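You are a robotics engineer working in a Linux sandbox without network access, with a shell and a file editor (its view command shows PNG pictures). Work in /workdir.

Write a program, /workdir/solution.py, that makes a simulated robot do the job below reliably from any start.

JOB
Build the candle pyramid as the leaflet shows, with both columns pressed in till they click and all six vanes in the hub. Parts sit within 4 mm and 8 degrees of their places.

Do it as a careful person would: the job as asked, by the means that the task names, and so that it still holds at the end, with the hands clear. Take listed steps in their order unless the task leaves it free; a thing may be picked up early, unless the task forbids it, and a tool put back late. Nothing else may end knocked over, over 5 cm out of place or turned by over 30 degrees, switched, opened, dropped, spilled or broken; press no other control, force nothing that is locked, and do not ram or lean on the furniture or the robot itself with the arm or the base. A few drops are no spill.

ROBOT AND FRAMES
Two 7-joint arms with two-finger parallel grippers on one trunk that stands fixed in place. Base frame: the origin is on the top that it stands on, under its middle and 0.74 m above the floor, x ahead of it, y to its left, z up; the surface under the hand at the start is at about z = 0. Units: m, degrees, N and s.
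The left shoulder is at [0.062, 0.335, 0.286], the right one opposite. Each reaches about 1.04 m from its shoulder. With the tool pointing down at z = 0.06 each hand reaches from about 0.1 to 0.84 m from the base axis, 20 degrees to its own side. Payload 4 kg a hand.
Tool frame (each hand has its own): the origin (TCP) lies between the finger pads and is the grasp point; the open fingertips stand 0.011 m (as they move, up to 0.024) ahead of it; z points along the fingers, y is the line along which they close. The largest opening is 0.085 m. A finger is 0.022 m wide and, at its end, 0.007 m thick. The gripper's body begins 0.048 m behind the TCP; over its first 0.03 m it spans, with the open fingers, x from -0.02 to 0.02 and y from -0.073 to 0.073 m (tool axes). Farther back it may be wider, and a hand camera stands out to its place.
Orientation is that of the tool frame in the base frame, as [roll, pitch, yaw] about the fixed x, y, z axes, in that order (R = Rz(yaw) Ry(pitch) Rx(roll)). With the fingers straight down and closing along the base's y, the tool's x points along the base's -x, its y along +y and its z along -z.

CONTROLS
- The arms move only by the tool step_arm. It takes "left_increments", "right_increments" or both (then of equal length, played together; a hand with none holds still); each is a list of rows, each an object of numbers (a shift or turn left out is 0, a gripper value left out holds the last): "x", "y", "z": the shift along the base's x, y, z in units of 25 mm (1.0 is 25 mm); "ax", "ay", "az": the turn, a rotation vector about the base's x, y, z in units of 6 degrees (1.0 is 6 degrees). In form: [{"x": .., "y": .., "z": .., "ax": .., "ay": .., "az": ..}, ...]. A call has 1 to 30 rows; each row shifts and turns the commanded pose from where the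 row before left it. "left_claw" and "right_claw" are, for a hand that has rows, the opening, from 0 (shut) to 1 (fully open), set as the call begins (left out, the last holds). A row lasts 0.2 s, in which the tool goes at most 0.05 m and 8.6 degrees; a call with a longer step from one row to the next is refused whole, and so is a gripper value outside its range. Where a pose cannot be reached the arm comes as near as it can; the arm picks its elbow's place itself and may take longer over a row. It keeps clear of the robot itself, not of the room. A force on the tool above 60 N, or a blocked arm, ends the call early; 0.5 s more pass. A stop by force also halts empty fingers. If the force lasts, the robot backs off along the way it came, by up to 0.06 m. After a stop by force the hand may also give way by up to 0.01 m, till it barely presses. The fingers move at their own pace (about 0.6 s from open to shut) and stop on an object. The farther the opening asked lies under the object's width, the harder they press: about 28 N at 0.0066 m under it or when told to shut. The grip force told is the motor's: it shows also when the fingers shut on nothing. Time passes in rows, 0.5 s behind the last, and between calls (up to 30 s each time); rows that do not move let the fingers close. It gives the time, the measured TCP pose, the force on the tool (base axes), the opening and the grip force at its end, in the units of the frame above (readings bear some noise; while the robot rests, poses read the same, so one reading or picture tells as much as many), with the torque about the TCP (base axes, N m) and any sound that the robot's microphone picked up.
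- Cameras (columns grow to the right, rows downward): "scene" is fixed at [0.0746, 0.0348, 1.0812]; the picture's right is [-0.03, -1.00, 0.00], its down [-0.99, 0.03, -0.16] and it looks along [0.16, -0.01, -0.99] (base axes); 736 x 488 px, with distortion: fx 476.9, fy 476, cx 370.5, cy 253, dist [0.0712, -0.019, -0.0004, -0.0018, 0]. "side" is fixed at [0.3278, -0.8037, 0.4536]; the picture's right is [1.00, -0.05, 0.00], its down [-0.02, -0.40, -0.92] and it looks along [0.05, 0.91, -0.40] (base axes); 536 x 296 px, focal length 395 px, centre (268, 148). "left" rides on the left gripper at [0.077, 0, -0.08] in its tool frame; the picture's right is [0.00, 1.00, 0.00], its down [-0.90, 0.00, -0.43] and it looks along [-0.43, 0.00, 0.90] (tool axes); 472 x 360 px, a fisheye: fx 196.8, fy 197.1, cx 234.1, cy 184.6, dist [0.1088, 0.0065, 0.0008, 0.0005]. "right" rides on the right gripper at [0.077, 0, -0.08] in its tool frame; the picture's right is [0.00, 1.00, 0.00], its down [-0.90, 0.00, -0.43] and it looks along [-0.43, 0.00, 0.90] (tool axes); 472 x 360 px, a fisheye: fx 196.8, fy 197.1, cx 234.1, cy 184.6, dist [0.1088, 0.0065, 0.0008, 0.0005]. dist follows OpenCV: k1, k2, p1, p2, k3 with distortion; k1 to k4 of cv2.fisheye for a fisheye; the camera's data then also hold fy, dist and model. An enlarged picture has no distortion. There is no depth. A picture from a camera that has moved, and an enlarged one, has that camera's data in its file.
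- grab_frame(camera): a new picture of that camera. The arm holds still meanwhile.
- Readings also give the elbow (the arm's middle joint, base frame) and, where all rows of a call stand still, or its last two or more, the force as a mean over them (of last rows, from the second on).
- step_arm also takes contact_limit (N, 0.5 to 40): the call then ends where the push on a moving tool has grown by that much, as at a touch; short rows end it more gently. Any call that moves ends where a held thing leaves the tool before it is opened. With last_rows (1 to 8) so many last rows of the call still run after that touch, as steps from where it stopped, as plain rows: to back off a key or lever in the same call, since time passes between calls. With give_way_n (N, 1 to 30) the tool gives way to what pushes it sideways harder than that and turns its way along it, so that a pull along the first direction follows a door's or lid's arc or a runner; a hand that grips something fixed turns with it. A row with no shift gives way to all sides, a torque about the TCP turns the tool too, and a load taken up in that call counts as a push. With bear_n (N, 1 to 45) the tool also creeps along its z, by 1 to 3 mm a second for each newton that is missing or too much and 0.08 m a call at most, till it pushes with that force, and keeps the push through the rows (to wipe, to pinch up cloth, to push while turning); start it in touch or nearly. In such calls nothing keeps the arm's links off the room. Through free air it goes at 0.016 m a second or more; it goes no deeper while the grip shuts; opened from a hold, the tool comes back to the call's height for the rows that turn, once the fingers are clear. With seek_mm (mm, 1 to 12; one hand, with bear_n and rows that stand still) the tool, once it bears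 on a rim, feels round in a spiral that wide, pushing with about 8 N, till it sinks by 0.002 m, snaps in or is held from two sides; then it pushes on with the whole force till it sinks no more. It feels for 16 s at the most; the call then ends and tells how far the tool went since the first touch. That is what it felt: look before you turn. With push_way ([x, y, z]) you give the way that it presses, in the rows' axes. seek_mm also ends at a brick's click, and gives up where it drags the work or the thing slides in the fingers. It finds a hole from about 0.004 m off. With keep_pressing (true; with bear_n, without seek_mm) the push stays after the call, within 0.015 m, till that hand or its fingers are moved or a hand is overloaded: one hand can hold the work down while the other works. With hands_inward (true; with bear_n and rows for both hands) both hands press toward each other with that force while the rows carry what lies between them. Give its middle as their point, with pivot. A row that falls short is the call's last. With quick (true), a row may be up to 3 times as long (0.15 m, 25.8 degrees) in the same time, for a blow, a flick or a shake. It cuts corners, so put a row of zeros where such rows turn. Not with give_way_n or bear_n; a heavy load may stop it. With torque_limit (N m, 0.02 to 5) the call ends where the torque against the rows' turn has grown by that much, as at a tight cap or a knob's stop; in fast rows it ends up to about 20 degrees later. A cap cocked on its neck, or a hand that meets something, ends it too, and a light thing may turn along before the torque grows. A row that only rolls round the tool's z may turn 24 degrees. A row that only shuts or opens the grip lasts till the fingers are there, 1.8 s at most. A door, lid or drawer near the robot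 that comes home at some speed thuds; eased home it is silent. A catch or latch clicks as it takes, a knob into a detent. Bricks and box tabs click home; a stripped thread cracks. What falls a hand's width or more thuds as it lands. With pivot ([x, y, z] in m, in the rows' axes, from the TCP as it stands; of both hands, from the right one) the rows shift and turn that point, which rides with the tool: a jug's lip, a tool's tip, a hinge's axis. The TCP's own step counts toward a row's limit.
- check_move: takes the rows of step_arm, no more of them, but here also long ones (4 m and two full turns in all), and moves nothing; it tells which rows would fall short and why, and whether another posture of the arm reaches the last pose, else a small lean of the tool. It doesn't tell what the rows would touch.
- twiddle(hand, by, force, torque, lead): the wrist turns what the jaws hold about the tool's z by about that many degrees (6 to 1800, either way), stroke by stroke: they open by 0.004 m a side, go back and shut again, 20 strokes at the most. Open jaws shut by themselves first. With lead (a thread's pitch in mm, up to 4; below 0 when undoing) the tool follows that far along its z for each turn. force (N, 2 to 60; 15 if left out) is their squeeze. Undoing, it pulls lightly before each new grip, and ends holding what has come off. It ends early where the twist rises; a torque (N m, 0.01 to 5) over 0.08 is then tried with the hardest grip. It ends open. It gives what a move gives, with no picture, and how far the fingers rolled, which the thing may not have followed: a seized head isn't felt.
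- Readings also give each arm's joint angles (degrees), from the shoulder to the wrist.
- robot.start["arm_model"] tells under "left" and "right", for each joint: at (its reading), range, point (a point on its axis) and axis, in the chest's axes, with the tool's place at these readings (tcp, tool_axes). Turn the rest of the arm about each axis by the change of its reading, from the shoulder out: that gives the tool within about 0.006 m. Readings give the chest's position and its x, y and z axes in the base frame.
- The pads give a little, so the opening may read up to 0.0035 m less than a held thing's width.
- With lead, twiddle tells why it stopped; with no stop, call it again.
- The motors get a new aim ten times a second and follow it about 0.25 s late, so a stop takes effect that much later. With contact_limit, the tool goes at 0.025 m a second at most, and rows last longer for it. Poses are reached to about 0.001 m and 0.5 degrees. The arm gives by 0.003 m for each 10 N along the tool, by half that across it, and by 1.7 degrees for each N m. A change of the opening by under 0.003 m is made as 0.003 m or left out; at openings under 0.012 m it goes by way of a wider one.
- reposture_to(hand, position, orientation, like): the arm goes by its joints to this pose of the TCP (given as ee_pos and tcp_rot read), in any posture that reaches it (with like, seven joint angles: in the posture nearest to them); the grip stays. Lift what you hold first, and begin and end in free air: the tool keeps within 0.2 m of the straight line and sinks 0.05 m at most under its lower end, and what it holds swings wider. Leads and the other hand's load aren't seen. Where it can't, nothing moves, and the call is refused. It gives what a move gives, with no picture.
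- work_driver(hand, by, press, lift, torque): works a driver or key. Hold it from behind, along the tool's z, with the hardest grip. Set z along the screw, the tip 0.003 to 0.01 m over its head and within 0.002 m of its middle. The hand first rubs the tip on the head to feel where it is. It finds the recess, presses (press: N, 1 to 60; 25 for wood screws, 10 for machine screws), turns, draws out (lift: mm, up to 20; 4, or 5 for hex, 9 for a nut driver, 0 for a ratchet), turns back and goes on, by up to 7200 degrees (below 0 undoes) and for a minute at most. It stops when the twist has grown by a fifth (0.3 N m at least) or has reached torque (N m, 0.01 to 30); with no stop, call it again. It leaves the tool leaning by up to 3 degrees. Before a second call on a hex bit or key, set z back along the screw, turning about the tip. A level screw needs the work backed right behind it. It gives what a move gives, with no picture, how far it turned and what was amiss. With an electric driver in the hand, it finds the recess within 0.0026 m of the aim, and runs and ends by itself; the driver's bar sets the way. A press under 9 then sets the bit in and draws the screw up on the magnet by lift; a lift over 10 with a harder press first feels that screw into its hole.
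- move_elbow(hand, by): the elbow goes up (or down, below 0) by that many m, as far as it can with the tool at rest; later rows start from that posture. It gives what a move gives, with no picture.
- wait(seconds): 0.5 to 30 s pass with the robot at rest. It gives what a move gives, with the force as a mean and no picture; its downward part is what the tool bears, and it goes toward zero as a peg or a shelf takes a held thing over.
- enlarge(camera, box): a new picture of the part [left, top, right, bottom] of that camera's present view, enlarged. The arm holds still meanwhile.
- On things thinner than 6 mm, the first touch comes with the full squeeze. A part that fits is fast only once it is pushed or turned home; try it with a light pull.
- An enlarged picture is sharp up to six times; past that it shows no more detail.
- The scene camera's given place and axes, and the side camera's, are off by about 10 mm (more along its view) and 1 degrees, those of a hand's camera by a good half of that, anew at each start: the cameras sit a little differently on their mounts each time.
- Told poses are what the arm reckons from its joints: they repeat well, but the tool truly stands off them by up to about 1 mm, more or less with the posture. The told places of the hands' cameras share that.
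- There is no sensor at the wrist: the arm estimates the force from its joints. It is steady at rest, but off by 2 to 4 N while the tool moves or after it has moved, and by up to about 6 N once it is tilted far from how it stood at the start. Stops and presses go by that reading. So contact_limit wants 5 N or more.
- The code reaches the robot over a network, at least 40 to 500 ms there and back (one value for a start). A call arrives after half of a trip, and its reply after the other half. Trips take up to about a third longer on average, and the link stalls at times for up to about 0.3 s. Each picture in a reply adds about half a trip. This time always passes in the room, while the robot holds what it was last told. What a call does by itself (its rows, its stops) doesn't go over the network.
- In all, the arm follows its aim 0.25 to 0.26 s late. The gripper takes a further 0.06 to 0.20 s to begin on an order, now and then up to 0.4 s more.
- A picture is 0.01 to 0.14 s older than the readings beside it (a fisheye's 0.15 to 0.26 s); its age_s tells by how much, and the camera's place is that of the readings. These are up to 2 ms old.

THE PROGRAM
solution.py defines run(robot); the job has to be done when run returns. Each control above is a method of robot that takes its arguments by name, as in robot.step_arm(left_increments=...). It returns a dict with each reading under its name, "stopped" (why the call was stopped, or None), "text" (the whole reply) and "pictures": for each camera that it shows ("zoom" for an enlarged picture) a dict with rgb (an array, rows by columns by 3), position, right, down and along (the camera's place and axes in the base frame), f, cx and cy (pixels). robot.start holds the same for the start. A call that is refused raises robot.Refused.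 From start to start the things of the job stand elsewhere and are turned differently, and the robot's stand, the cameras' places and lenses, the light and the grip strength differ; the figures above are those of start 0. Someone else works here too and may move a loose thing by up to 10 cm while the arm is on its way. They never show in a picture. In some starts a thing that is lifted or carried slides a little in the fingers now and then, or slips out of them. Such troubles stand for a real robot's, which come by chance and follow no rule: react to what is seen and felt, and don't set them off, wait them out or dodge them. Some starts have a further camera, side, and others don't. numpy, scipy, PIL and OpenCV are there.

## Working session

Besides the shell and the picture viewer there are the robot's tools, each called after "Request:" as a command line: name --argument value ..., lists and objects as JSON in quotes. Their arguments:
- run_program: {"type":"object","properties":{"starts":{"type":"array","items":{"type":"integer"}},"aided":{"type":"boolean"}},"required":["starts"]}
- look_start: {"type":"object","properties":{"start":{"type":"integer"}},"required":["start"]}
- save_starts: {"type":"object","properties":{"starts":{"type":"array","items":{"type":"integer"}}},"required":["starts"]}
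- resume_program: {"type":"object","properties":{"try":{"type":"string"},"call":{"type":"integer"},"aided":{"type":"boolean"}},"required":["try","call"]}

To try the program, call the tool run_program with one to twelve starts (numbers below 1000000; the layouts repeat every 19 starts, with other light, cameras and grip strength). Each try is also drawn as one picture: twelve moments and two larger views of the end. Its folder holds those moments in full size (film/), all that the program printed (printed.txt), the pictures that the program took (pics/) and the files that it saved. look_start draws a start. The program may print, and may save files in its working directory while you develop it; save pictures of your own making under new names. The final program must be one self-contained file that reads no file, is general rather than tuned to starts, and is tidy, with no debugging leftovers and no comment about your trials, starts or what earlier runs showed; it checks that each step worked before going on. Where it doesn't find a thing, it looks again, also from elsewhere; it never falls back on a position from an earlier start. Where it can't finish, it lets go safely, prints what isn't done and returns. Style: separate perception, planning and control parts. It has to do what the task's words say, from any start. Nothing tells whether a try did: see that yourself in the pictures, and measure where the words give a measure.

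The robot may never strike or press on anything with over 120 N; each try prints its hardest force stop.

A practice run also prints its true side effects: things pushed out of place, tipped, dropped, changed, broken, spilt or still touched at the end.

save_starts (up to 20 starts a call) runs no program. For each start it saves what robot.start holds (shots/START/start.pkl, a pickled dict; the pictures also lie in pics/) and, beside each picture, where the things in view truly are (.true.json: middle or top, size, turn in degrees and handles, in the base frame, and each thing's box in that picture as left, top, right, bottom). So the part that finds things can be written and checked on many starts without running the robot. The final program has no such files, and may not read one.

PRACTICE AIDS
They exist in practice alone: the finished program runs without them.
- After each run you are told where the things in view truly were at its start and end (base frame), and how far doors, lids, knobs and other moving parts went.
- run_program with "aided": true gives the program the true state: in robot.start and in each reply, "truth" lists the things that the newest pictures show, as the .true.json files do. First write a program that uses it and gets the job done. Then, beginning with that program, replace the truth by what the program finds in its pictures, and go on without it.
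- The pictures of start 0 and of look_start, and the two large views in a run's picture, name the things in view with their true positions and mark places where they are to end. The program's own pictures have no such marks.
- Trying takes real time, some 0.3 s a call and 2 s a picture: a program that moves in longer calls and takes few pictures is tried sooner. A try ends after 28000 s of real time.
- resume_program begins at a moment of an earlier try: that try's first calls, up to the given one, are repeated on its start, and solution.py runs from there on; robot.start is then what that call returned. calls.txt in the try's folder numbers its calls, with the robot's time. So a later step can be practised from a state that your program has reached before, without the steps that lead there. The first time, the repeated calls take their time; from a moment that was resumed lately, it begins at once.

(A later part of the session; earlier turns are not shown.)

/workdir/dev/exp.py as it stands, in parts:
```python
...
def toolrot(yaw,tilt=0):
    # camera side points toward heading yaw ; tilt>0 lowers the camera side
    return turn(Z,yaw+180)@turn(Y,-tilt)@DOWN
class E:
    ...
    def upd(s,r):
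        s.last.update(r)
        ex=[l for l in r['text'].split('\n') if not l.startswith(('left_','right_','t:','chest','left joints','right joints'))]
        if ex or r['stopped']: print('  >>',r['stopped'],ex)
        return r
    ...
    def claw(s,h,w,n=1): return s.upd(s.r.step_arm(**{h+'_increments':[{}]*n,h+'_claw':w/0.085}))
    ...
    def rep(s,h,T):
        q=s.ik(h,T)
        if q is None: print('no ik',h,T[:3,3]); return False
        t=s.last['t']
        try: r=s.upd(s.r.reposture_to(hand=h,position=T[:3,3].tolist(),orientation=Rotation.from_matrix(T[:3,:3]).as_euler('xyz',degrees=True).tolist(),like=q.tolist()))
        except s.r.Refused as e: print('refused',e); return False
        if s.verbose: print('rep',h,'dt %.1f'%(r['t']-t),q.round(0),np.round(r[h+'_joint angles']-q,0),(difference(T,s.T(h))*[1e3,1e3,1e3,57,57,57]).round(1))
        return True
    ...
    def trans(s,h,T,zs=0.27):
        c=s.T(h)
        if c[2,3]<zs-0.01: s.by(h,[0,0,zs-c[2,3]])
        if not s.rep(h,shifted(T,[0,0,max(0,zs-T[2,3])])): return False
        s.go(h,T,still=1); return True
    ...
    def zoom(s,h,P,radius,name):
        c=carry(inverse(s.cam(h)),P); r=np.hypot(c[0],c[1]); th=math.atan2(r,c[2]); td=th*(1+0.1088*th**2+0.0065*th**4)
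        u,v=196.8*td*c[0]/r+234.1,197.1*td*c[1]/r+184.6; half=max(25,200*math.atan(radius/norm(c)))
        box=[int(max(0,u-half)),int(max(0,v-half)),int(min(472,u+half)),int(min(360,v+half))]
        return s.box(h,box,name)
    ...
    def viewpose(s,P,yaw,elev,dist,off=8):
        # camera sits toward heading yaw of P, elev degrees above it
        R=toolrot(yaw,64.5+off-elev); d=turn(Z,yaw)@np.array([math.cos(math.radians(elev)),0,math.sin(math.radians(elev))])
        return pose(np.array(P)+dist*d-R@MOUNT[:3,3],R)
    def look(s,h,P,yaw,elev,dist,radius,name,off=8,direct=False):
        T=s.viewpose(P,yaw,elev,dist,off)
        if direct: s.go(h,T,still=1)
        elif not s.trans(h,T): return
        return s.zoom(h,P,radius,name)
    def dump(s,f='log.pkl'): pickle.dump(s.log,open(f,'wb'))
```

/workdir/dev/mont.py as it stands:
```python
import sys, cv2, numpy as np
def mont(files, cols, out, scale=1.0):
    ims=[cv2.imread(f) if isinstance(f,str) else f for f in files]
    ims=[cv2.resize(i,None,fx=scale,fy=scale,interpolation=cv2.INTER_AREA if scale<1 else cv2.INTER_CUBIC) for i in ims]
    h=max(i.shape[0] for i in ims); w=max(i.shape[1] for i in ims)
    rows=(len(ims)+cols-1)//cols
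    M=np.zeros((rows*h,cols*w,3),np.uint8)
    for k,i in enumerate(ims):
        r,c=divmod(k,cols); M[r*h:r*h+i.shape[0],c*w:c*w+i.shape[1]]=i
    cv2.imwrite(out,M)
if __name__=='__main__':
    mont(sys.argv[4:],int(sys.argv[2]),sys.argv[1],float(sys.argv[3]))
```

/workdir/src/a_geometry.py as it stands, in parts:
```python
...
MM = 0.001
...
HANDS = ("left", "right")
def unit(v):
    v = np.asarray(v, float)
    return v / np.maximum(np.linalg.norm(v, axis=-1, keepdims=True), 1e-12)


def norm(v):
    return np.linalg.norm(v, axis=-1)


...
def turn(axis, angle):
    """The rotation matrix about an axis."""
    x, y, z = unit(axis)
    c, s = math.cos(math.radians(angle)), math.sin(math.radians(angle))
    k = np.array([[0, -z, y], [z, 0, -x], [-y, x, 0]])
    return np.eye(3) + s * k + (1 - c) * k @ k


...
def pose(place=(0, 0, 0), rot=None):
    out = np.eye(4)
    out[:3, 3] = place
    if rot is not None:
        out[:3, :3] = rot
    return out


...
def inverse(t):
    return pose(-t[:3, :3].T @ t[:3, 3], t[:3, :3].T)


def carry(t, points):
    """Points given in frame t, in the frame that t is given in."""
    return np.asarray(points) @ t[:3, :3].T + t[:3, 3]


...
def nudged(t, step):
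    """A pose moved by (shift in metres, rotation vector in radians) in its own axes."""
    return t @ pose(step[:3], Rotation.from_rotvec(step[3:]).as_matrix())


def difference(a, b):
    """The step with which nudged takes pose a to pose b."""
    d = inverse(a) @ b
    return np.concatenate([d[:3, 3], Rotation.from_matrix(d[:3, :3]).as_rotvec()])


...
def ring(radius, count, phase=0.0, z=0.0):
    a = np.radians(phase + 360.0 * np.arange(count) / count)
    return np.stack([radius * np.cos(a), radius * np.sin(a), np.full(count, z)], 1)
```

```bash
cd /workdir; head -42 runs/005_start0/printed.txt | cut -c1-330
```

```text
/workdir/runs/005_start0 True 2
cpu 0.17226815223693848
rep right dt 2.2 [ 92. -38.  68. 101.  35.  94. 153.] [-2. -2. -1.  2.  1.  0. -0.] [ 0.5 -0.1  0.  -0.1 -0.1 -0. ]
rep left dt 2.5 [ 51.  18.  -0.  92.   0.  70. 129.] [ 1. -0.  1.  0. -0. -0.  1.] [ 0.2  0.1 -0.7  0.  -0.2  0.2]
rep left dt 2.7 [ 76.   8.  -0. 110.  26.  59.  91.] [ 1.  0.  2. -0. -0. -0.  0.] [ 0.2  0.2  0.3 -0.2  0.  -0. ]
rep left dt 12.5 [  50.   18.    0.   92.   -0.   70. -140.] [ 1. -0.  2.  0. -1.  0.  1.] [0.  0.  0.2 0.2 0.  0.1]
rep left dt 3.2 [ 20.   3.   0. 118. -33.  54. -92.] [ 4. -0.  5.  0. -1.  0.  1.] [ 0.5  0.2  0.1  0.  -0.2 -0. ]
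rep left dt 2.9 [ 57.  14.   0.  98.   7.  64. -60.] [-2.  0. -3. -0.  1.  0. -0.] [-0.7  0.5 -0.3  0.1 -0.2  0.1]
rep left dt 11.7 [ 30.  43. -42.  62.  20. 101. 159.] [ 0.  1. -1. -1.  1. -0. -0.] [-0.3 -0.2 -0.  -0.  -0.1  0.1]
rep left dt 7.5 [51. 18.  0. 91.  0. 71. 39.] [-1.  0. -1. -0.  0.  0.  0.] [-0.1  0.   0.  -0.2 -0.   0.2]
rep left dt 2.3 [63. 21.  0. 89. 12. 75. 68.] [ 0.  0.  1. -0. -0. -0.  1.] [ 0.3 -0.8 -0.4 -0.   0.1 -0. ]
rep left dt 4.8 [ 29.  23.   0.  77.  11.  63. 148.] [-2.  0. -3. -0.  1.  0. -0.] [-0.3  0.2  0.1  0.2  0.2  0.1]
0.0852 78.0
0.0396 79.4
0.0137 80.7
0.0 82.1
  >> stopped (left hand): the arm was blocked (upper arm on something outside); the commanded pose is now the measured one ['the left upper arm leant on something, up to 26 N', 'stops so far: 1', 'stopped (left hand): the arm was blocked (upper arm on something outside); the commanded pose is now the measured one']
rep left dt 3.1 [ 94. -32.  69. 103.  30.  89. 151.] [-14.  10. -14.  -4.  -3.  -5.  -0.] [-35.3 -39.2 -68.7  -3.1 -12.5  -3.4]
  >> None ['the left upper arm leant on something, up to 4 N', 'stops so far: 1']
rep right dt 3.8 [ 51.  18.  -0.  91.   0.  70. 129.] [ 1. -0.  1.  0. -0. -0.  0.] [0.1 0.6 0.3 0.  0.  0.3]
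  >> None ['stops so far: 1']
  >> None ['stops so far: 1']
  >> None ['stops so far: 1']
rep right dt 2.7 [ 76.   9.  -0. 109.  26.  59.  91.] [ 0. -0.  0.  0.  0. -0.  0.] [ 0.5  0.2 -0.  -0.1 -0.1 -0.1]
  >> None ['stops so far: 1']
  >> None ['stops so far: 1']
  >> None ['stops so far: 1']
rep right dt 12.4 [  50.   17.    0.   93.   -0.   70. -140.] [ 0. -0.  0.  0. -0. -0.  1.] [-0.   0.   0.1 -0.  -0.1 -0.2]
  >> None ['stops so far: 1']
  >> None ['stops so far: 1']
  >> None ['stops so far: 1']
rep right dt 2.2 [  31.    5.    0.  111.  -18.   56. -112.] [ 3. -0.  3.  0. -0. -0.  1.] [ 0.2 -0.1 -0.2  0.2 -0.1  0.1]
  >> None ['stops so far: 1']
  >> None ['stops so far: 1']
  >> None ['stops so far: 1']
rep right dt 3.4 [ 57.  14.  -0.  98.   7.  64. -60.] [-1.  0. -1. -0.  0.  0. -0.] [ 0.2 -0.2 -0.1  0.1 -0.3  0.2]
  >> None ['stops so far: 1']
  >> None ['stops so far: 1']
  >> None ['stops so far: 1']
rep right dt 11.8 [ 31.  43. -41.  61.  20. 101. 159.] [-0.  2. -2. -1.  2.  0. -1.] [-0.5  0.  -0.1  0.2  0.   0.1]
  >> None ['stops so far: 1']
  >> None ['stops so far: 1']
```

```bash
cd /workdir; python3 -c "
import sys; sys.path.insert(0,'dev')
from mont import *
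mont([cv2.imread(f'shots/{i}/pics/000_{h}.png')[:250] for i in range(1,19) for h in('left','right')],6,'view/a.png',0.52)
import pickle
L=pickle.load(open('runs/005_start0/log.pkl','rb'))
mont([p['rgb'][:,:,::-1].copy() for p in [L[i] for i in (1,3,9,10,11,12,14,16)]],4,'view/b.png',0.8)
"
```

```text
(no output)
```

View /workdir/view/a.png

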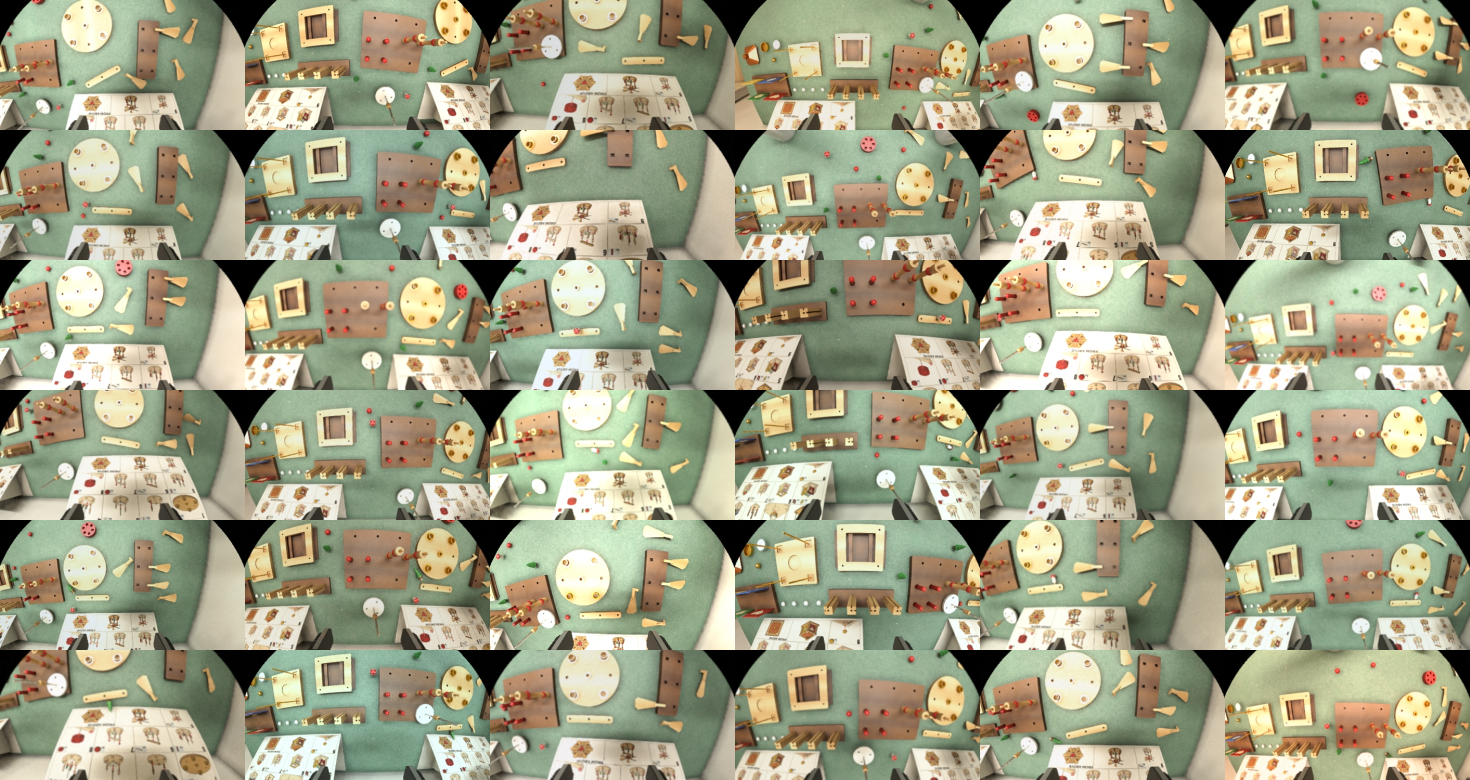

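View /workdir/view/b.png

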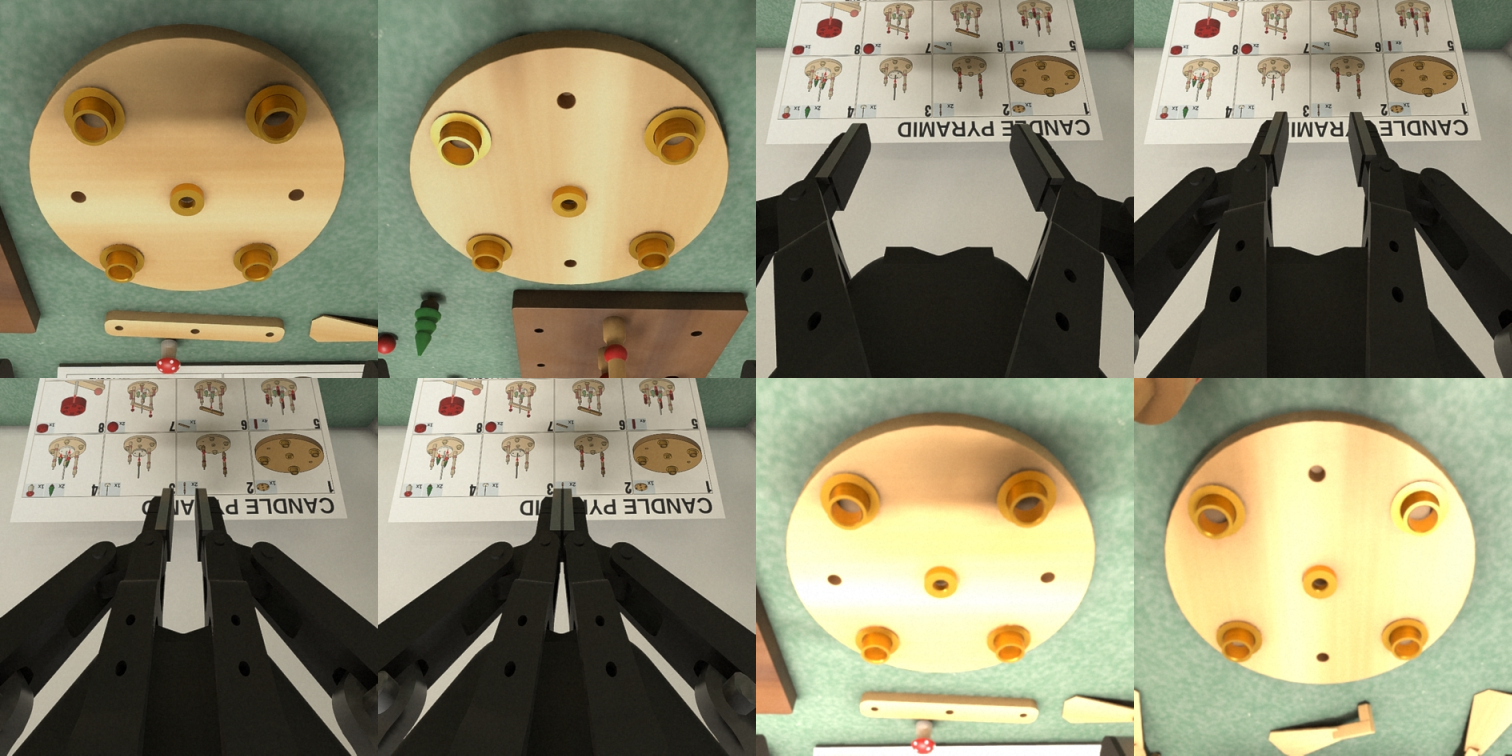

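```bash
cd /workdir && cat > src/b_shapes_core.py <<'E'


# ======================================================================================================================
# Shapes: things are unions of convex solids, with holes marked on their faces
# ======================================================================================================================

OUTLINE, CREASE, RIM = 0, 1, 2


class Solid:
    """The convex hull of some points."""

    def __init__(self, points, colour):
        self.colour = colour
        self.hull = ConvexHull(points)
        self.corners = self.hull.points[self.hull.vertices]
        self.planes = self.hull.equations[np.unique(self.hull.equations.round(5), axis=0, return_index=True)[1]]
        self.middle = (self.corners.min(0) + self.corners.max(0)) / 2
        self.radius = norm(self.corners - self.middle).max()

    def edges(self):
        """Both ends of each edge, and the normals of the faces that meet there."""
        hull = self.hull
        face, corner = np.nonzero(hull.neighbors > np.arange(len(hull.neighbors))[:, None])
        one, other = hull.equations[face, :3], hull.equations[hull.neighbors[face, corner], :3]
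        ends = [hull.points[hull.simplices[face, (corner + k) % 3]] for k in (1, 2)]
        real = (one * other).sum(1) < 0.9999
        return ends[0][real], ends[1][real], one[real], other[real]

    def hides(self, eye, points, margin):
        """Which points lie behind this solid, grown by the margin."""
        rays = points - eye
        share = np.clip(((self.middle - eye) * rays).sum(1) / (rays * rays).sum(1), 0, 1)
        near = np.flatnonzero(norm(eye + share[:, None] * rays - self.middle) < self.radius + abs(margin))
        hidden = np.zeros(len(points), bool)
        if len(near):
            start = self.planes[:, :3] @ eye + self.planes[:, 3] - margin
            rate = rays[near] @ self.planes[:, :3].T
            cross = -start / np.where(np.abs(rate) < 1e-12, 1e-12, rate)
            enter = np.where(rate < 0, cross, 0).max(1)
            hidden[near] = enter < np.where(rate >= 0, cross, 1).min(1)
        return hidden


def turned(profile, colour, at=(0, 0), sides=36):
    """A solid turned about z from a convex profile of (radius, height) in millimetres."""
    points = np.vstack([ring(r, sides, z=z) for r, z in profile])
    return Solid((points + [at[0], at[1], 0]) * MM, colour)


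def rounded(radius, middle, low, high, count=9, stretch=1.0):
    """The profile of a ball between two latitudes."""
    return [(radius * math.cos(a), middle + stretch * radius * math.sin(a))
            for a in np.radians(np.linspace(low, high, count))]


def prism(outline, low, high, colour, frame=np.eye(4)):
    """A solid from a convex outline in x and y and two heights, in millimetres."""
    points = [(x, y, z) for x, y in outline for z in (low, high)]
    return Solid(carry(frame, np.array(points) * MM), colour)


def oblong(length, width, corner=0.0):
    """The outline of a rectangle with round corners."""
    return [(math.copysign(length / 2 - corner, x) + corner * x, math.copysign(width / 2 - corner, y) + corner * y)
            for x, y, _ in ring(1, 24, 7.5)]


def block(xs, ys, zs, colour="dark"):
    return prism(list(itertools.product(xs, ys)), *zs, colour)


def round_hole(x, y, z, width, way=1):
    """A hole's rim in millimetres, and whether it opens along z or against it."""
    return (ring(width / 2, 24, z=z) + [x, y, 0]) * MM, way


def square_hole(x, y, z, width, yaw=0.0):
    return (ring(width / math.sqrt(2), 4, 45 + yaw, z) + [x, y, 0]) * MM, 1


class Shape:
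    """A rigid thing, with points along all edges that a camera may see."""

    def __init__(self, name, solids, holes=(), spacing=0.7 * MM):
        self.name, self.solids, self.holes = name, solids, holes
        self.corners = np.vstack([solid.corners for solid in solids])
        self.middle = (self.corners.min(0) + self.corners.max(0)) / 2
        self.radius = norm(self.corners - self.middle).max()
        lines = []
        for index, solid in enumerate(solids):
            a, b, one, other = solid.edges()
            lines.append((a, b, one, other, one + other, np.full(len(a), index)))
        for rim, way in holes:
            face, following = np.tile(way * Z, (len(rim), 1)), np.roll(rim, 1, 0)
            lines.append((rim, following, face, face, (rim + following) / 2 - rim.mean(0), np.full(len(rim), -1)))
        a, b, one, other, outward, owner = (np.concatenate(column) for column in zip(*lines))
        counts = np.ceil(norm(b - a) / spacing).astype(int)
        line = np.repeat(np.arange(len(a)), counts)
        share = (np.arange(len(line)) - np.repeat(np.cumsum(counts) - counts, counts) + 0.5) / counts[line]
        self.points = a[line] + share[:, None] * (b - a)[line]
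        self.tangents, self.outward, self.owner = unit(b - a)[line], unit(outward)[line], owner[line]
        self.faces = one[line], other[line]
        self.sharp = ((one * other).sum(1) < math.cos(math.radians(50)))[line]

    def candidates(self, eye):
        """The edge points that face an eye, and their kinds."""
        rays = eye - self.points
        one, other = ((face * rays).sum(1) > 0 for face in self.faces)
        kinds = np.where(self.owner < 0, RIM, np.where(one != other, OUTLINE, CREASE))
        index = np.flatnonzero((one != other) | (one & other & (self.sharp | (self.owner < 0))))
        return index, kinds[index]

    def hides(self, eye, points, margin):
        hidden = np.zeros(len(points), bool)
        for solid in self.solids:
            hidden |= solid.hides(eye, points, margin)
        return hidden
E
cat > src/d_fit.py <<'E'


# ======================================================================================================================
# Perception 1: fitting shapes to the edges in pictures
# ======================================================================================================================

class Unknown:
    """A pose to be estimated. Its doubt is given as shifts in mm and turns in degrees, in its parent's axes."""

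    def __init__(self, value, shift, twist):
        self.value, self.prior = value.copy(), value.copy()
        doubt = np.concatenate([np.broadcast_to(shift, 3) * MM, np.radians(np.broadcast_to(twist, 3))])
        self.weight = np.kron(np.eye(2), value[:3, :3]) / doubt[:, None]
        self.spread = np.linalg.inv(self.weight.T @ self.weight)


def through(chain):
    """The product of a chain of poses and unknowns."""
    out = np.eye(4)
    for link in chain:
        out = out @ (link.value if isinstance(link, Unknown) else link)
    return out


class Picture:
    """A picture without distortion; its chain takes points of the base frame into the camera's frame."""

    def __init__(self, data, chain):
        self.rgb, self.chain = data["rgb"], chain
        self.focal, self.centre = data["f"], np.array([data["cx"], data["cy"]])
        self.size = np.array(self.rgb.shape[1::-1])
        self.smooth = cv2.GaussianBlur(self.rgb.astype(np.float32), (0, 0), 0.9)
        self._flow = None

    @property
    def camera(self):
        return inverse(through(self.chain))

    def pixels(self, seen):
        """Where points of the camera's frame lie in the picture."""
        return self.focal * seen[..., :2] / np.maximum(seen[..., 2:], 1e-3) + self.centre

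    def project(self, points):
        return self.pixels(carry(through(self.chain), points))

    def rays(self, pixels):
        flat = (np.asarray(pixels, float) - self.centre) / self.focal
        return unit(np.concatenate([flat, np.ones_like(flat[..., :1])], -1)) @ self.camera[:3, :3].T

    def at_height(self, pixels, height):
        rays, eye = self.rays(pixels), self.camera[:3, 3]
        return eye + rays * (height - eye[2]) / np.minimum(rays[..., 2:], -1e-3)

    def shows(self, pixels, border=3):
        return ((pixels > border) & (pixels < self.size - 1 - border)).all(-1)

    def sample(self, pixels, image=None):
        grid = pixels.astype(np.float32)
        return cv2.remap(self.smooth if image is None else image, grid[..., 0], grid[..., 1], cv2.INTER_LINEAR,
                         borderMode=cv2.BORDER_REPLICATE)

    def flow(self):
        """Each pixel's edge as its doubled angle's cosine and sine, faded where it is weak, and its brightening."""
        if self._flow is None:
            image = cv2.GaussianBlur(self.smooth, (0, 0), 0.9)
            gx, gy = (cv2.Sobel(image, cv2.CV_32F, *d) / 8 for d in ((1, 0), (0, 1)))
            xx, yy, xy = (gx * gx).sum(2), (gy * gy).sum(2), (gx * gy).sum(2)
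            floor = 6 * np.median(xx + yy) + 6
            fade = 1 / (xx + yy + floor)
            root = np.sqrt(fade / 3)
            self._flow = np.dstack([(xx - yy) * fade, 2 * xy * fade, gx.sum(2) * root, gy.sum(2) * root])
        return self._flow


class Sighting:
    """A shape in a picture. The chain places it in the base frame; blockers are (shape, pose) that may hide it."""

    def __init__(self, picture, shape, chain, blockers=(), own_chain=False):
        self.picture, self.shape, self.blockers = picture, shape, blockers
        self.chain = list(chain) if own_chain else picture.chain + list(chain)
        self.offset = np.zeros(2)
        self.points = self.normals = self.targets = np.zeros((0, 3))
        self.support = 0.0

    def trace(self, spacing=4.0):
        """Chooses the edge points that the picture should show."""
        shape, picture, to_camera = self.shape, self.picture, through(self.chain)
        eye = inverse(to_camera)[:3, 3]
        index, kinds = shape.candidates(eye)
        seen = carry(to_camera, shape.points[index])
        pixels = picture.pixels(seen)
        keep = np.flatnonzero(picture.shows(pixels + self.offset) & (seen[:, 2] > 0.02))
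        cells = (pixels[keep] // spacing).astype(int) @ [1, 4096] * 64 + shape.owner[index[keep]]
        keep = keep[np.unique(cells, return_index=True)[1]]
        keep = keep[~shape.hides(eye, shape.points[index[keep]], -0.04 * MM)]
        camera = picture.camera
        for other, where in self.blockers:
            to_other = inverse(where) @ camera
            keep = keep[~other.hides(to_other[:3, 3], carry(to_other, seen[keep]), 0.7 * MM)]
        self.index, self.kinds, self.pixels = index[keep], kinds[keep], pixels[keep]
        self.points = shape.points[self.index]
        along, outward = (picture.pixels(carry(to_camera, self.points + 1e-4 * way[self.index])) - self.pixels
                          for way in (shape.tangents, shape.outward))
        normals = unit(along[:, ::-1] * [1, -1])
        self.normals = normals * np.where((normals * outward).sum(1) < 0, -1, 1)[:, None]
        self.depth = np.median(seen[keep, 2]) if len(keep) else 1.0
        return len(keep)

    def agreement(self, shifts):
        """For each shift in pixels, how well the picture's edges lie along the shape's, from 0 to 1."""
        step = max(1, len(self.points) // 160)
        pixels, (nx, ny), kinds = self.pixels[::step], self.normals[::step].T, self.kinds[::step]
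        flow = self.picture.sample(pixels[None] + shifts[:, None], self.picture.flow())
        along = np.maximum(flow[..., 0] * (nx * nx - ny * ny) + flow[..., 1] * 2 * nx * ny, 0) ** 2
        along *= (kinds != RIM) | (flow[..., 2] * nx + flow[..., 3] * ny > 0)
        weights = np.where(kinds == CREASE, 0.4, 1.0)
        return along @ weights / weights.sum()

    def slide(self, reach):
        """Finds the shift in the picture, of up to reach in metres, at which the edges agree best."""
        self.offset = np.zeros(2)
        if self.trace() < 12:
            return 0.0
        radius = min(reach * self.picture.focal / self.depth, 150)
        steps = np.arange(-(radius // 2.5), radius // 2.5 + 1) * 2.5
        shifts = np.stack(np.meshgrid(steps, steps), -1).reshape(-1, 2)
        shifts = shifts[norm(shifts) <= radius + 1]
        scores = self.agreement(shifts) * (1 - 0.15 * (norm(shifts) / max(radius, 1)) ** 2)
        self.offset = shifts[scores.argmax()]
        return scores.max()

    def match(self, reach):
        """Looks along each edge point's normal, reach pixels either way, for the picture's edge."""
        if self.trace() < 12:
            self.points, self.support = self.points[:0], 0.0
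            return
        steps = np.arange(-reach - 1, reach + 1.01, 0.5)
        starts, tangents = self.pixels + self.offset, self.normals[:, ::-1] * [1, -1]
        lines = starts[:, None] + steps[None, :, None] * self.normals[:, None]
        colours = sum(self.picture.sample(lines + k * tangents[:, None]) for k in (-1.5, 0, 1.5)) / 3
        change = colours[:, 2:] - colours[:, :-2]
        strength = norm(change) * ((self.kinds != RIM)[:, None] | (change.sum(2) > 0))
        peaks = (strength[:, 1:-1] >= strength[:, :-2]) & (strength[:, 1:-1] > strength[:, 2:])
        merit = peaks * np.sqrt(strength[:, 1:-1]) * np.exp(-0.5 * (steps[2:-2] / (0.7 * reach)) ** 2)
        best, rows = merit.argmax(1) + 1, np.arange(len(starts))
        before, top, after = (strength[rows, best + k] for k in (-1, 0, 1))
        found = steps[best + 1] + 0.25 * (after - before) / np.maximum(2 * top - before - after, 1e-6)
        self.weights = (merit.max(1) > 0) * top ** 4 / (top ** 4 + 7.0 ** 4) * np.where(self.kinds == CREASE, 0.5, 1)
        self.targets = starts + np.clip(found, -reach, reach)[:, None] * self.normals
        self.offset = np.zeros(2)

    def errors(self):
        """How far each edge point is off its match, in pixels, and the derivatives by each unknown of the chain."""
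        seen = carry(through(self.chain), self.points)
        errors = ((self.picture.pixels(seen) - self.targets) * self.normals).sum(1)
        flat = (self.normals * seen[:, :2]).sum(1) / seen[:, 2]
        slope = np.column_stack([self.normals, -flat]) * self.picture.focal / seen[:, 2:]
        derivatives = []
        for k, link in enumerate(self.chain):
            if isinstance(link, Unknown):
                local = slope @ through(self.chain[:k + 1])[:3, :3]
                arms = carry(through(self.chain[k + 1:]), self.points)
                derivatives.append((link, np.hstack([local, np.cross(arms, local)])))
        return errors, derivatives


def fit(sightings, unknowns, reach=0.0, rounds=(7, 5, 3.5, 2.5, 2.5)):
    """Moves the unknowns till the shapes lie on the pictures' edges, from up to reach off; gives the mean support."""
    columns = {id(unknown): slice(6 * k, 6 * k + 6) for k, unknown in enumerate(unknowns)}
    if reach:
        for sighting in sightings:
            sighting.slide(reach)
    for pixels in rounds:
        for sighting in sightings:
            sighting.match(pixels)
        for scale in (None, 0.4 * pixels, 0.3 * pixels, 0.3 * pixels):
            normal, pull = np.zeros((6 * len(unknowns),) * 2), np.zeros(6 * len(unknowns))
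            for unknown in unknowns:
                at, information = columns[id(unknown)], unknown.weight.T @ unknown.weight
                normal[at, at] += information
                pull[at] += information @ difference(unknown.prior, unknown.value)
            for sighting in (s for s in sightings if len(s.points)):
                errors, derivatives = sighting.errors()
                if scale is None and pixels != rounds[0]:
                    scale = 0.4 * pixels
                weights = sighting.weights / (1 + (errors / (scale or 1e3)) ** 2) ** 2
                weights = weights * 50 / (len(errors) + 50) / (0.22 * pixels) ** 2
                jacobian = np.zeros((len(errors), len(pull)))
                for unknown, derivative in derivatives:
                    if id(unknown) in columns:
                        jacobian[:, columns[id(unknown)]] += derivative
                normal += jacobian.T @ (weights[:, None] * jacobian)
                pull += jacobian.T @ (weights * errors)
            spread = np.linalg.inv(normal)
            step = -spread @ pull
            for unknown in unknowns:
                at = columns[id(unknown)]
                unknown.value, unknown.spread = nudged(unknown.value, step[at]), spread[at, at]
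    for sighting in (s for s in sightings if len(s.points)):
        close = np.abs(sighting.errors()[0]) < 1.2
        worth = np.where(sighting.kinds == CREASE, 0.5, 1)
        sighting.support = float(sighting.weights @ close / worth.sum())
    counts = np.array([len(s.points) for s in sightings])
    return float(counts @ [s.support for s in sightings] / max(counts.sum(), 1))
E
cat > dev/tools.py <<'E'
import pickle,sys,os,time
sys.path.insert(0,'/workdir/dev')
from mont import mont
np.set_printoptions(precision=3,suppress=True,linewidth=200)
MOUNT=pose([0.077,0,-0.08],turn(Y,-25.5)@np.array([[0,-1,0],[1,0,0],[0,0,1.]]))
def camT(p):
    R=np.stack([p['right'],p['down'],p['along']],1); U,_,V=np.linalg.svd(R); return pose(p['position'],U@V)
def dd(a,b): return difference(a,b)*[1e3,1e3,1e3,57.3,57.3,57.3]
def overlay(pic,ss,scale=1,flip=False):
    im=cv2.resize(pic.rgb[:,:,::-1].copy(),None,fx=scale,fy=scale,interpolation=cv2.INTER_CUBIC)
    for s in ss:
        if s.picture is not pic or not len(s.points): continue
        px=pic.pixels(carry(through(s.chain),s.points))
        try: ok=(np.abs(s.errors()[0])<1.2)&(s.weights>0.2)
        except Exception: ok=np.ones(len(px),bool)
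        for (u,v),o in zip(px,ok): cv2.circle(im,(int(((u+.5)*scale-.5)*16),int(((v+.5)*scale-.5)*16)),14,(255,80,0) if o else (255,0,255),-1,cv2.LINE_AA,4)
    return im[::-1,::-1].copy() if flip else im
def refine(make,params,free,ss,unknowns,its=4,rounds=(4,3,2.5),verbose=True):
    """dev: fit shape parameters (mm or degrees) together with the unknown poses"""
    for it in range(its):
        sh=make(**params)
        mine=[s for s in ss if s.shape.name==sh.name]
        for s in mine: s.shape=sh
        fit(ss,unknowns,0,rounds)
        alt=[make(**{**params,k:params[k]+0.05}) for k in free]
        col={id(u):slice(6*k,6*k+6) for k,u in enumerate(unknowns)}; n=6*len(unknowns)
        H=np.zeros((n+len(free),)*2); g=np.zeros(n+len(free))
        for u in unknowns:
            a=col[id(u)]; I=u.weight.T@u.weight; H[a,a]+=I; g[a]+=I@difference(u.prior,u.value)
        H[n:,n:]+=np.eye(len(free))*1.0
        for s in ss:
            if not len(s.points): continue
            s.match(rounds[0])
            e,D=s.errors(); J=np.zeros((len(e),len(g)))
            for u,d in D:
                if id(u) in col: J[:,col[id(u)]]+=d
            if s in mine:
                T=through(s.chain); p0=s.picture.pixels(carry(T,s.points))
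                for k,a in enumerate(alt):
                    if not hasattr(a,'tree'): a.tree=cKDTree(np.hstack([a.points,0.003*a.outward,0.01*a.owner[:,None]]))
                    j=a.tree.query(np.hstack([s.points,0.003*sh.outward[s.index],0.01*sh.owner[s.index,None]]))[1]
                    d=a.points[j]-s.points; t=a.tangents[j]; d-=t*(d*t).sum(1)[:,None]
                    J[:,n+k]=np.clip(((s.picture.pixels(carry(T,s.points+d))-p0)*s.normals).sum(1)/0.05,-12,12)
            w=s.weights/(1+(e/(0.4*rounds[0]))**2)**2*50/(len(e)+50)/0.3
            H+=J.T@(w[:,None]*J); g+=J.T@(w*e)
        C=np.linalg.inv(H); st=-C@g
        for u in unknowns: u.value=nudged(u.value,st[col[id(u)]])
        for k,f in enumerate(free): params[f]+=float(np.clip(st[n+k],-1.5,1.5))
    sh=make(**params)
    for s in mine: s.shape=sh
    sup=fit(ss,unknowns,0,rounds)
    if verbose: print(sh.name,'support %.2f'%sup,' '.join(f'{f}={params[f]:.2f}({math.sqrt(C[n+k,n+k]):.2f})' for k,f in enumerate(free)))
    return sh
E
cat > dev/load.py <<'E'
import glob as _g
def load(*files):
    g={}
    for f in files: exec(compile(open('/workdir/'+f).read(),f,'exec'),g)
    return {k:v for k,v in g.items() if k!='__builtins__'}
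E
cat > dev/c1.py <<'E'
from load import load
globals().update(load('src/a_geometry.py','src/b_shapes_core.py','src/d_fit.py','dev/tools.py'))
L=[p for p in pickle.load(open('/workdir/runs/005_start0/log.pkl','rb')) if p['name']=='base']
def base(R=90,h=16,cx=64,ch=7.5,ux=45,uy=55,fr=14,fh=1.5,cr=9.5,ci=15,ct=29,br=9,bt=21,bi=7):
    so=[turned([(R,0),(R,h)],'wood',sides=72),turned([(br,h),(br,bt)],'brass')]
    ho=[round_hole(0,0,bt,bi)]+[round_hole(s*cx,0,h,ch) for s in(1,-1)]
    for a in(1,-1):
        for b in(1,-1):
            so+=[turned([(fr,h),(fr,h+fh)],'brass',(a*ux,b*uy)),turned([(cr,h+fh),(cr,ct)],'brass',(a*ux,b*uy))]
            ho.append(round_hole(a*ux,b*uy,ct,ci))
    return Shape('base',so,ho)
import inspect
def defaults(f): return {k:float(v.default) for k,v in inspect.signature(f).parameters.items()}
if __name__=='__main__':
  for mode in ('cam','ee'):
    P=defaults(base); sh=base(**P)
    mounts={h:Unknown(inverse(MOUNT),8,1) for h in HANDS}
    B=Unknown(pose([.332,.002,0],turn(Z,-89)),[1,1,.3],[.05,.05,2])
    wob=[Unknown(np.eye(4),0.5,0.06) for p in L]
    pics=[Picture(p,[mounts[p['hand']],w,inverse(camT(p)@inverse(MOUNT) if mode=='cam' else p['T'][p['hand']])]) for p,w in zip(L,wob)]
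    ss=[Sighting(p,sh,[B]) for p in pics]; U=[B,*mounts.values(),*wob]
    t=time.time(); print(fit(ss,U,0.02),time.time()-t); print(fit(ss,U,0.005))
    refine(base,P,list(P),ss,U,its=4,rounds=(8,5))
    refine(base,P,list(P),ss,U,its=3)
    for h in HANDS: print(h,dd(MOUNT,inverse(mounts[h].value)),np.sqrt(np.diag(mounts[h].spread))*[1e3,1e3,1e3,57,57,57])
    print(B.value[:3,3]*1e3); W=np.array([dd(np.eye(4),w.value) for w in wob]); print('wobble rms',W.std(0))
    Ww=np.array([(-np.array(inverse(p.chain[2])[:3,:3]@w[:3])) for p,w in zip(pics,W)]); print(Ww.T.round(2))
  mont([overlay(pics[i],ss,1.5) for i in (1,9)],2,'/workdir/view/a.png')
E
cd dev && python3 c1.py
```

```text
0.594360374071269 1.3498029708862305
0.5954959957826021
base support 0.83 R=88.87(0.42) h=15.95(0.20) cx=63.41(0.31) ch=8.55(0.12) ux=44.61(0.21) uy=53.24(0.25) fr=14.92(0.08) fh=1.11(0.11) cr=9.62(0.05) ci=15.35(0.09) ct=28.33(0.22) br=9.89(0.07) bt=21.65(0.24) bi=9.03(0.16)
base support 0.88 R=88.72(0.42) h=15.60(0.21) cx=63.30(0.31) ch=8.55(0.12) ux=44.54(0.21) uy=53.09(0.25) fr=14.88(0.08) fh=1.78(0.11) cr=10.00(0.06) ci=15.37(0.09) ct=28.37(0.23) br=9.91(0.07) bt=21.50(0.25) bi=9.04(0.17)
left [ 0.46  -2.051  5.655 -0.319  0.054 -0.187] [0.254 0.28  0.321 0.071 0.063 0.186]
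right [ 3.116 -0.489  0.573  0.423  0.022 -0.175] [0.27  0.29  0.323 0.072 0.068 0.188]
[332.003   1.43   -0.185]
wobble rms [0.501 0.593 0.225 0.03  0.026 0.007]
[[-0.81 -0.05 -0.5  -0.94 -0.61 -0.66 -0.61 -0.39  0.72  0.56  0.48  0.14  0.47  0.54  0.99  0.65]
 [ 0.34  0.47  0.29 -0.33  0.52  0.24  0.55  0.79 -0.25 -0.33 -0.48 -0.48 -0.67 -0.66  0.21 -0.08]
 [ 0.19  0.09  0.12 -0.01 -0.25  0.24 -0.2   0.12  0.21 -0.09 -0.04 -0.47  0.26 -0.34  0.5   0.2 ]]
0.5954068924021855 1.2206370830535889
0.5950315232850505
base support 0.83 R=89.09(0.42) h=15.99(0.20) cx=63.56(0.31) ch=8.57(0.12) ux=44.71(0.21) uy=53.36(0.25) fr=14.96(0.08) fh=1.13(0.11) cr=9.64(0.05) ci=15.39(0.09) ct=28.43(0.22) br=9.91(0.07) bt=21.72(0.25) bi=9.05(0.16)
base support 0.88 R=88.94(0.42) h=15.66(0.21) cx=63.46(0.31) ch=8.57(0.12) ux=44.65(0.21) uy=53.23(0.25) fr=14.92(0.08) fh=1.79(0.11) cr=10.03(0.06) ci=15.41(0.09) ct=28.47(0.23) br=9.93(0.07) bt=21.58(0.25) bi=9.07(0.17)
left [ 0.513 -1.884  5.491 -0.285  0.063 -0.162] [0.254 0.281 0.321 0.071 0.063 0.186]
right [ 2.847 -0.644  0.172  0.383  0.034 -0.176] [0.27  0.29  0.324 0.072 0.068 0.188]
[331.838   1.096  -0.154]
wobble rms [0.421 0.452 0.197 0.024 0.023 0.009]
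[[-0.36  0.16 -0.55 -0.67 -0.45 -0.38 -0.26 -0.08  0.48  0.19  0.14  0.21  0.3   0.11  0.58  0.64]
 [ 0.55  0.4   0.41 -0.12  0.63  0.46  0.4   0.75 -0.33 -0.26 -0.48 -0.51 -0.51 -0.6  -0.43 -0.14]
 [ 0.07 -0.07  0.12 -0.4  -0.13  0.31  0.14  0.25  0.3  -0.17 -0.   -0.24  0.08 -0.27  0.3   0.15]]
```

View /workdir/view/a.png

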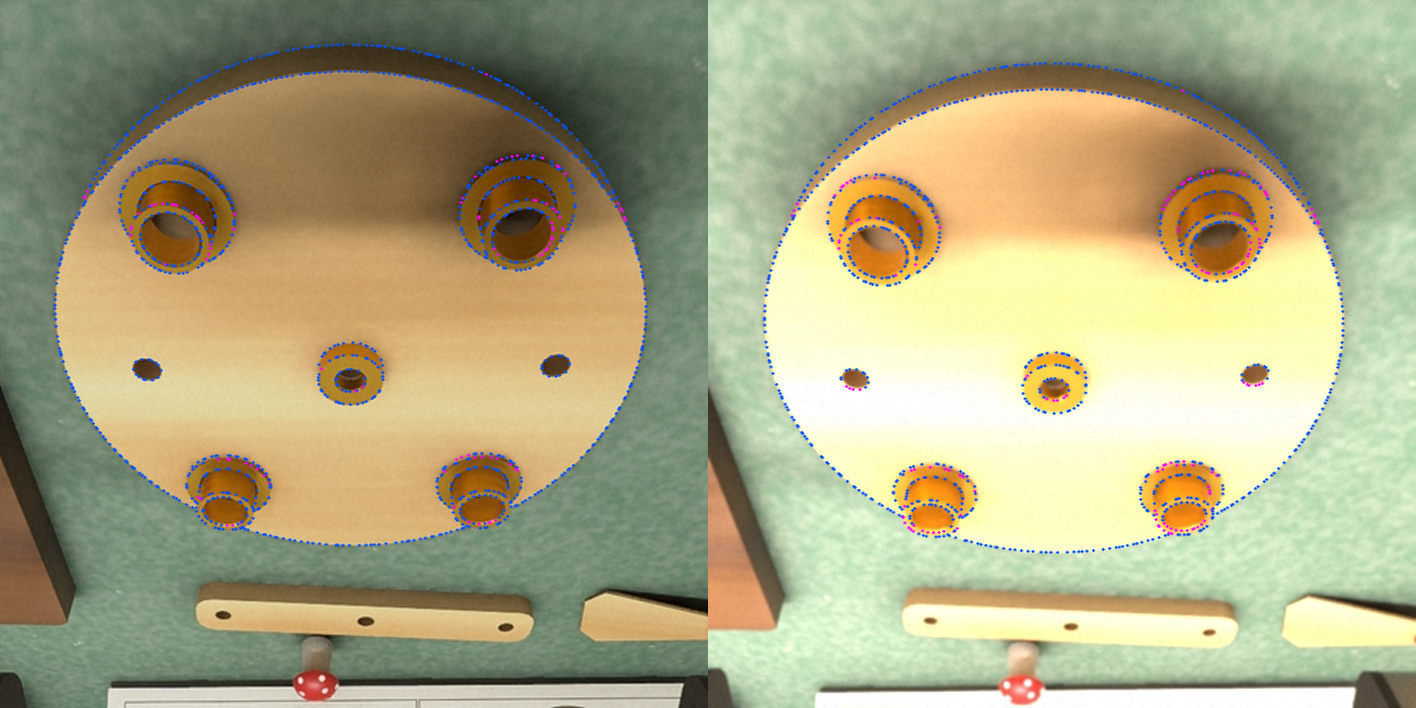

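```bash
cd /workdir/dev && cat > c2.py <<'E'
from c1 import *
for mode,fs in (('cam',1),('ee',1),('ee',1.01),('ee',0.99),('cam',1.01)):
    P=dict(R=90,h=16,cx=64,ch=8.6,ux=45,uy=53.62,fr=15,fh=2,cr=10,ci=15.6,ct=29,br=10,bt=22,bi=9.2); sh=base(**P)
    mounts={h:Unknown(inverse(MOUNT),8,1) for h in HANDS}
    off={h:Unknown(np.eye(4),0.8,0.001) for h in HANDS}
    B=Unknown(pose([.332,.002,0],turn(Z,-89)),[1,1,.3],[.05,.05,2])
    wob=[Unknown(np.eye(4),0.5,0.06) for p in L]
    pics=[Picture({**p,'f':p['f']*fs},[mounts[p['hand']],w,inverse(camT(p)@inverse(MOUNT) if mode=='cam' else p['T'][p['hand']]),off[p['hand']]]) for p,w in zip(L,wob)]
    ss=[Sighting(p,sh,[B]) for p in pics]; U=[B,*mounts.values(),*off.values(),*wob]
    fit(ss,U,0.02); fit(ss,U,0.005)
    if fs==1 and mode=='ee': refine(base,P,list(P)[1:],ss,U,its=3)
    print(mode,fs)
    for h in HANDS: print(h,dd(MOUNT,inverse(mounts[h].value)),off[h].value[:3,3]*1e3)
    print(B.value[:3,3]*1e3); W=np.array([dd(np.eye(4),w.value) for w in wob]); print('wobble rms',W.std(0))
E
python3 c2.py
```

```text
cam 1
left [ 0.055 -1.269  2.491 -0.277  0.147 -0.29 ] [ 0.732 -0.629 -0.715]
right [ 3.28   0.164 -3.508  0.439  0.063 -0.272] [-0.735  0.356 -0.105]
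[331.995   1.572  -0.115]
wobble rms [0.205 0.148 0.294 0.009 0.01  0.004]
base support 0.88 h=15.87(0.20) cx=64.21(0.08) ch=8.68(0.11) ux=45.17(0.03) uy=53.84(0.03) fr=15.10(0.03) fh=1.89(0.11) cr=10.19(0.03) ci=15.59(0.06) ct=28.85(0.20) br=10.05(0.06) bt=21.88(0.24) bi=9.19(0.16)
ee 1
left [ 0.3   -1.279  2.848 -0.251  0.091 -0.203] [ 0.386 -0.791 -0.539]
right [ 3.069 -0.259 -3.216  0.355  0.049 -0.215] [-0.469  0.354 -0.015]
[331.869   1.318  -0.078]
wobble rms [0.124 0.119 0.245 0.01  0.01  0.008]
ee 1.01
left [ 0.233 -1.288  0.581 -0.261  0.105 -0.212] [ 0.386 -0.813 -0.646]
right [ 3.193  0.038 -5.66   0.391  0.027 -0.205] [-0.482  0.39  -0.056]
[331.849   1.34   -0.099]
wobble rms [0.142 0.127 0.332 0.008 0.009 0.006]
ee 0.99
left [ 0.191 -1.178  5.137 -0.225  0.121 -0.23 ] [ 0.386 -0.766 -0.544]
right [ 3.07   0.109 -0.675  0.442  0.047 -0.223] [-0.45   0.32  -0.083]
[331.897   1.303  -0.088]
wobble rms [0.138 0.117 0.213 0.01  0.009 0.006]
cam 1.01
left [ 0.113 -1.352  0.22  -0.3    0.13  -0.274] [ 0.733 -0.652 -0.765]
right [ 3.369  0.131 -6.002  0.414  0.045 -0.249] [-0.75   0.391 -0.09 ]
[331.971   1.592  -0.12 ]
wobble rms [0.222 0.146 0.371 0.008 0.01  0.003]
```

```bash
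cd /workdir && sed -i "s/'right joints'))\]/'right joints','stops so far'))]/" dev/exp.py && cat > dev/e2.py <<'E'
def run(robot):
    e=E(robot); e.verbose=False
    V1=[0.201,0.16,0.007]; V2=[0.16,0.268,0.006]; V3=[0.325,0.165,0.007]; V4=[0.48,0.16,0.007]
    e.rep('right',pose([0.35,-0.4,0.33],toolrot(180)))
    for yaw,el in ((180,75),(150,35),(100,30),(90,70)):
        e.look('left',V3,yaw,el,0.2,0.06,'vane3')
    e.zoom('left',V4,0.06,'vane4'); e.zoom('left',V1,0.06,'vane1')
    e.look('left',V1,60,30,0.2,0.06,'vane1')
    e.look('left',V1,10,35,0.2,0.06,'vane1')
    e.look('left',V1,20,80,0.2,0.06,'vane1')
    e.look('left',[0.218,-0.131,0.027],60,22,0.2,0.035,'tree')
    e.zoom('left',[0.135,-0.126,0.011],0.04,'hub'); e.zoom('left',[0.159,-0.2,0.009],0.02,'knob')
    e.look('left',[0.135,-0.126,0.011],60,80,0.2,0.04,'hub')
    e.look('left',[0.33,0.26,0.01],100,70,0.3,0.12,'rack')
    e.look('left',[0.484,0.008,0.005],120,75,0.22,0.085,'bar')
    e.look('left',[0.484,0.008,0.005],160,35,0.24,0.085,'bar')
    e.zoom('left',[0.509,-0.014,0.018],0.025,'toad')
    e.look('left',[0.38,-0.22,0.02],120,75,0.36,0.15,'holder')
    e.look('left',[0.38,-0.22,0.02],140,35,0.36,0.15,'holder')
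    e.zoom('left',[0.38,-0.17,0.08],0.09,'column'); e.zoom('left',[0.41,-0.28,0.04],0.06,'candle')
    e.zoom('left',[0.57,-0.209,0.095],0.11,'turntable')
    e.look('left',[0.57,-0.209,0.02],140,72,0.34,0.06,'turntable')
    # the right gripper, seen level
    e.trans('left',e.viewpose([0.35,-0.25,0.3],90,0,0.42))
    for yaw in (180,-90):
        e.trans('right',pose([0.35,-0.25,0.25],toolrot(yaw)))
        for w in (0.085,0.01) if yaw==-90 else (0.04,):
            e.claw('right',w)
            e.zoom('left',[0.35,-0.25,0.33],0.125,'grip%d_%d'%(yaw,w*1000))
        e.zoom('left',[0.35,-0.25,0.42],0.23,'arm%d'%yaw)
    e.zoom('left',[0.35,-0.25,0.26],0.045,'pads')
    e.dump()
E
cat src/a_geometry.py dev/kin.py dev/exp.py dev/e2.py > solution.py
```

```text
(no output)
```

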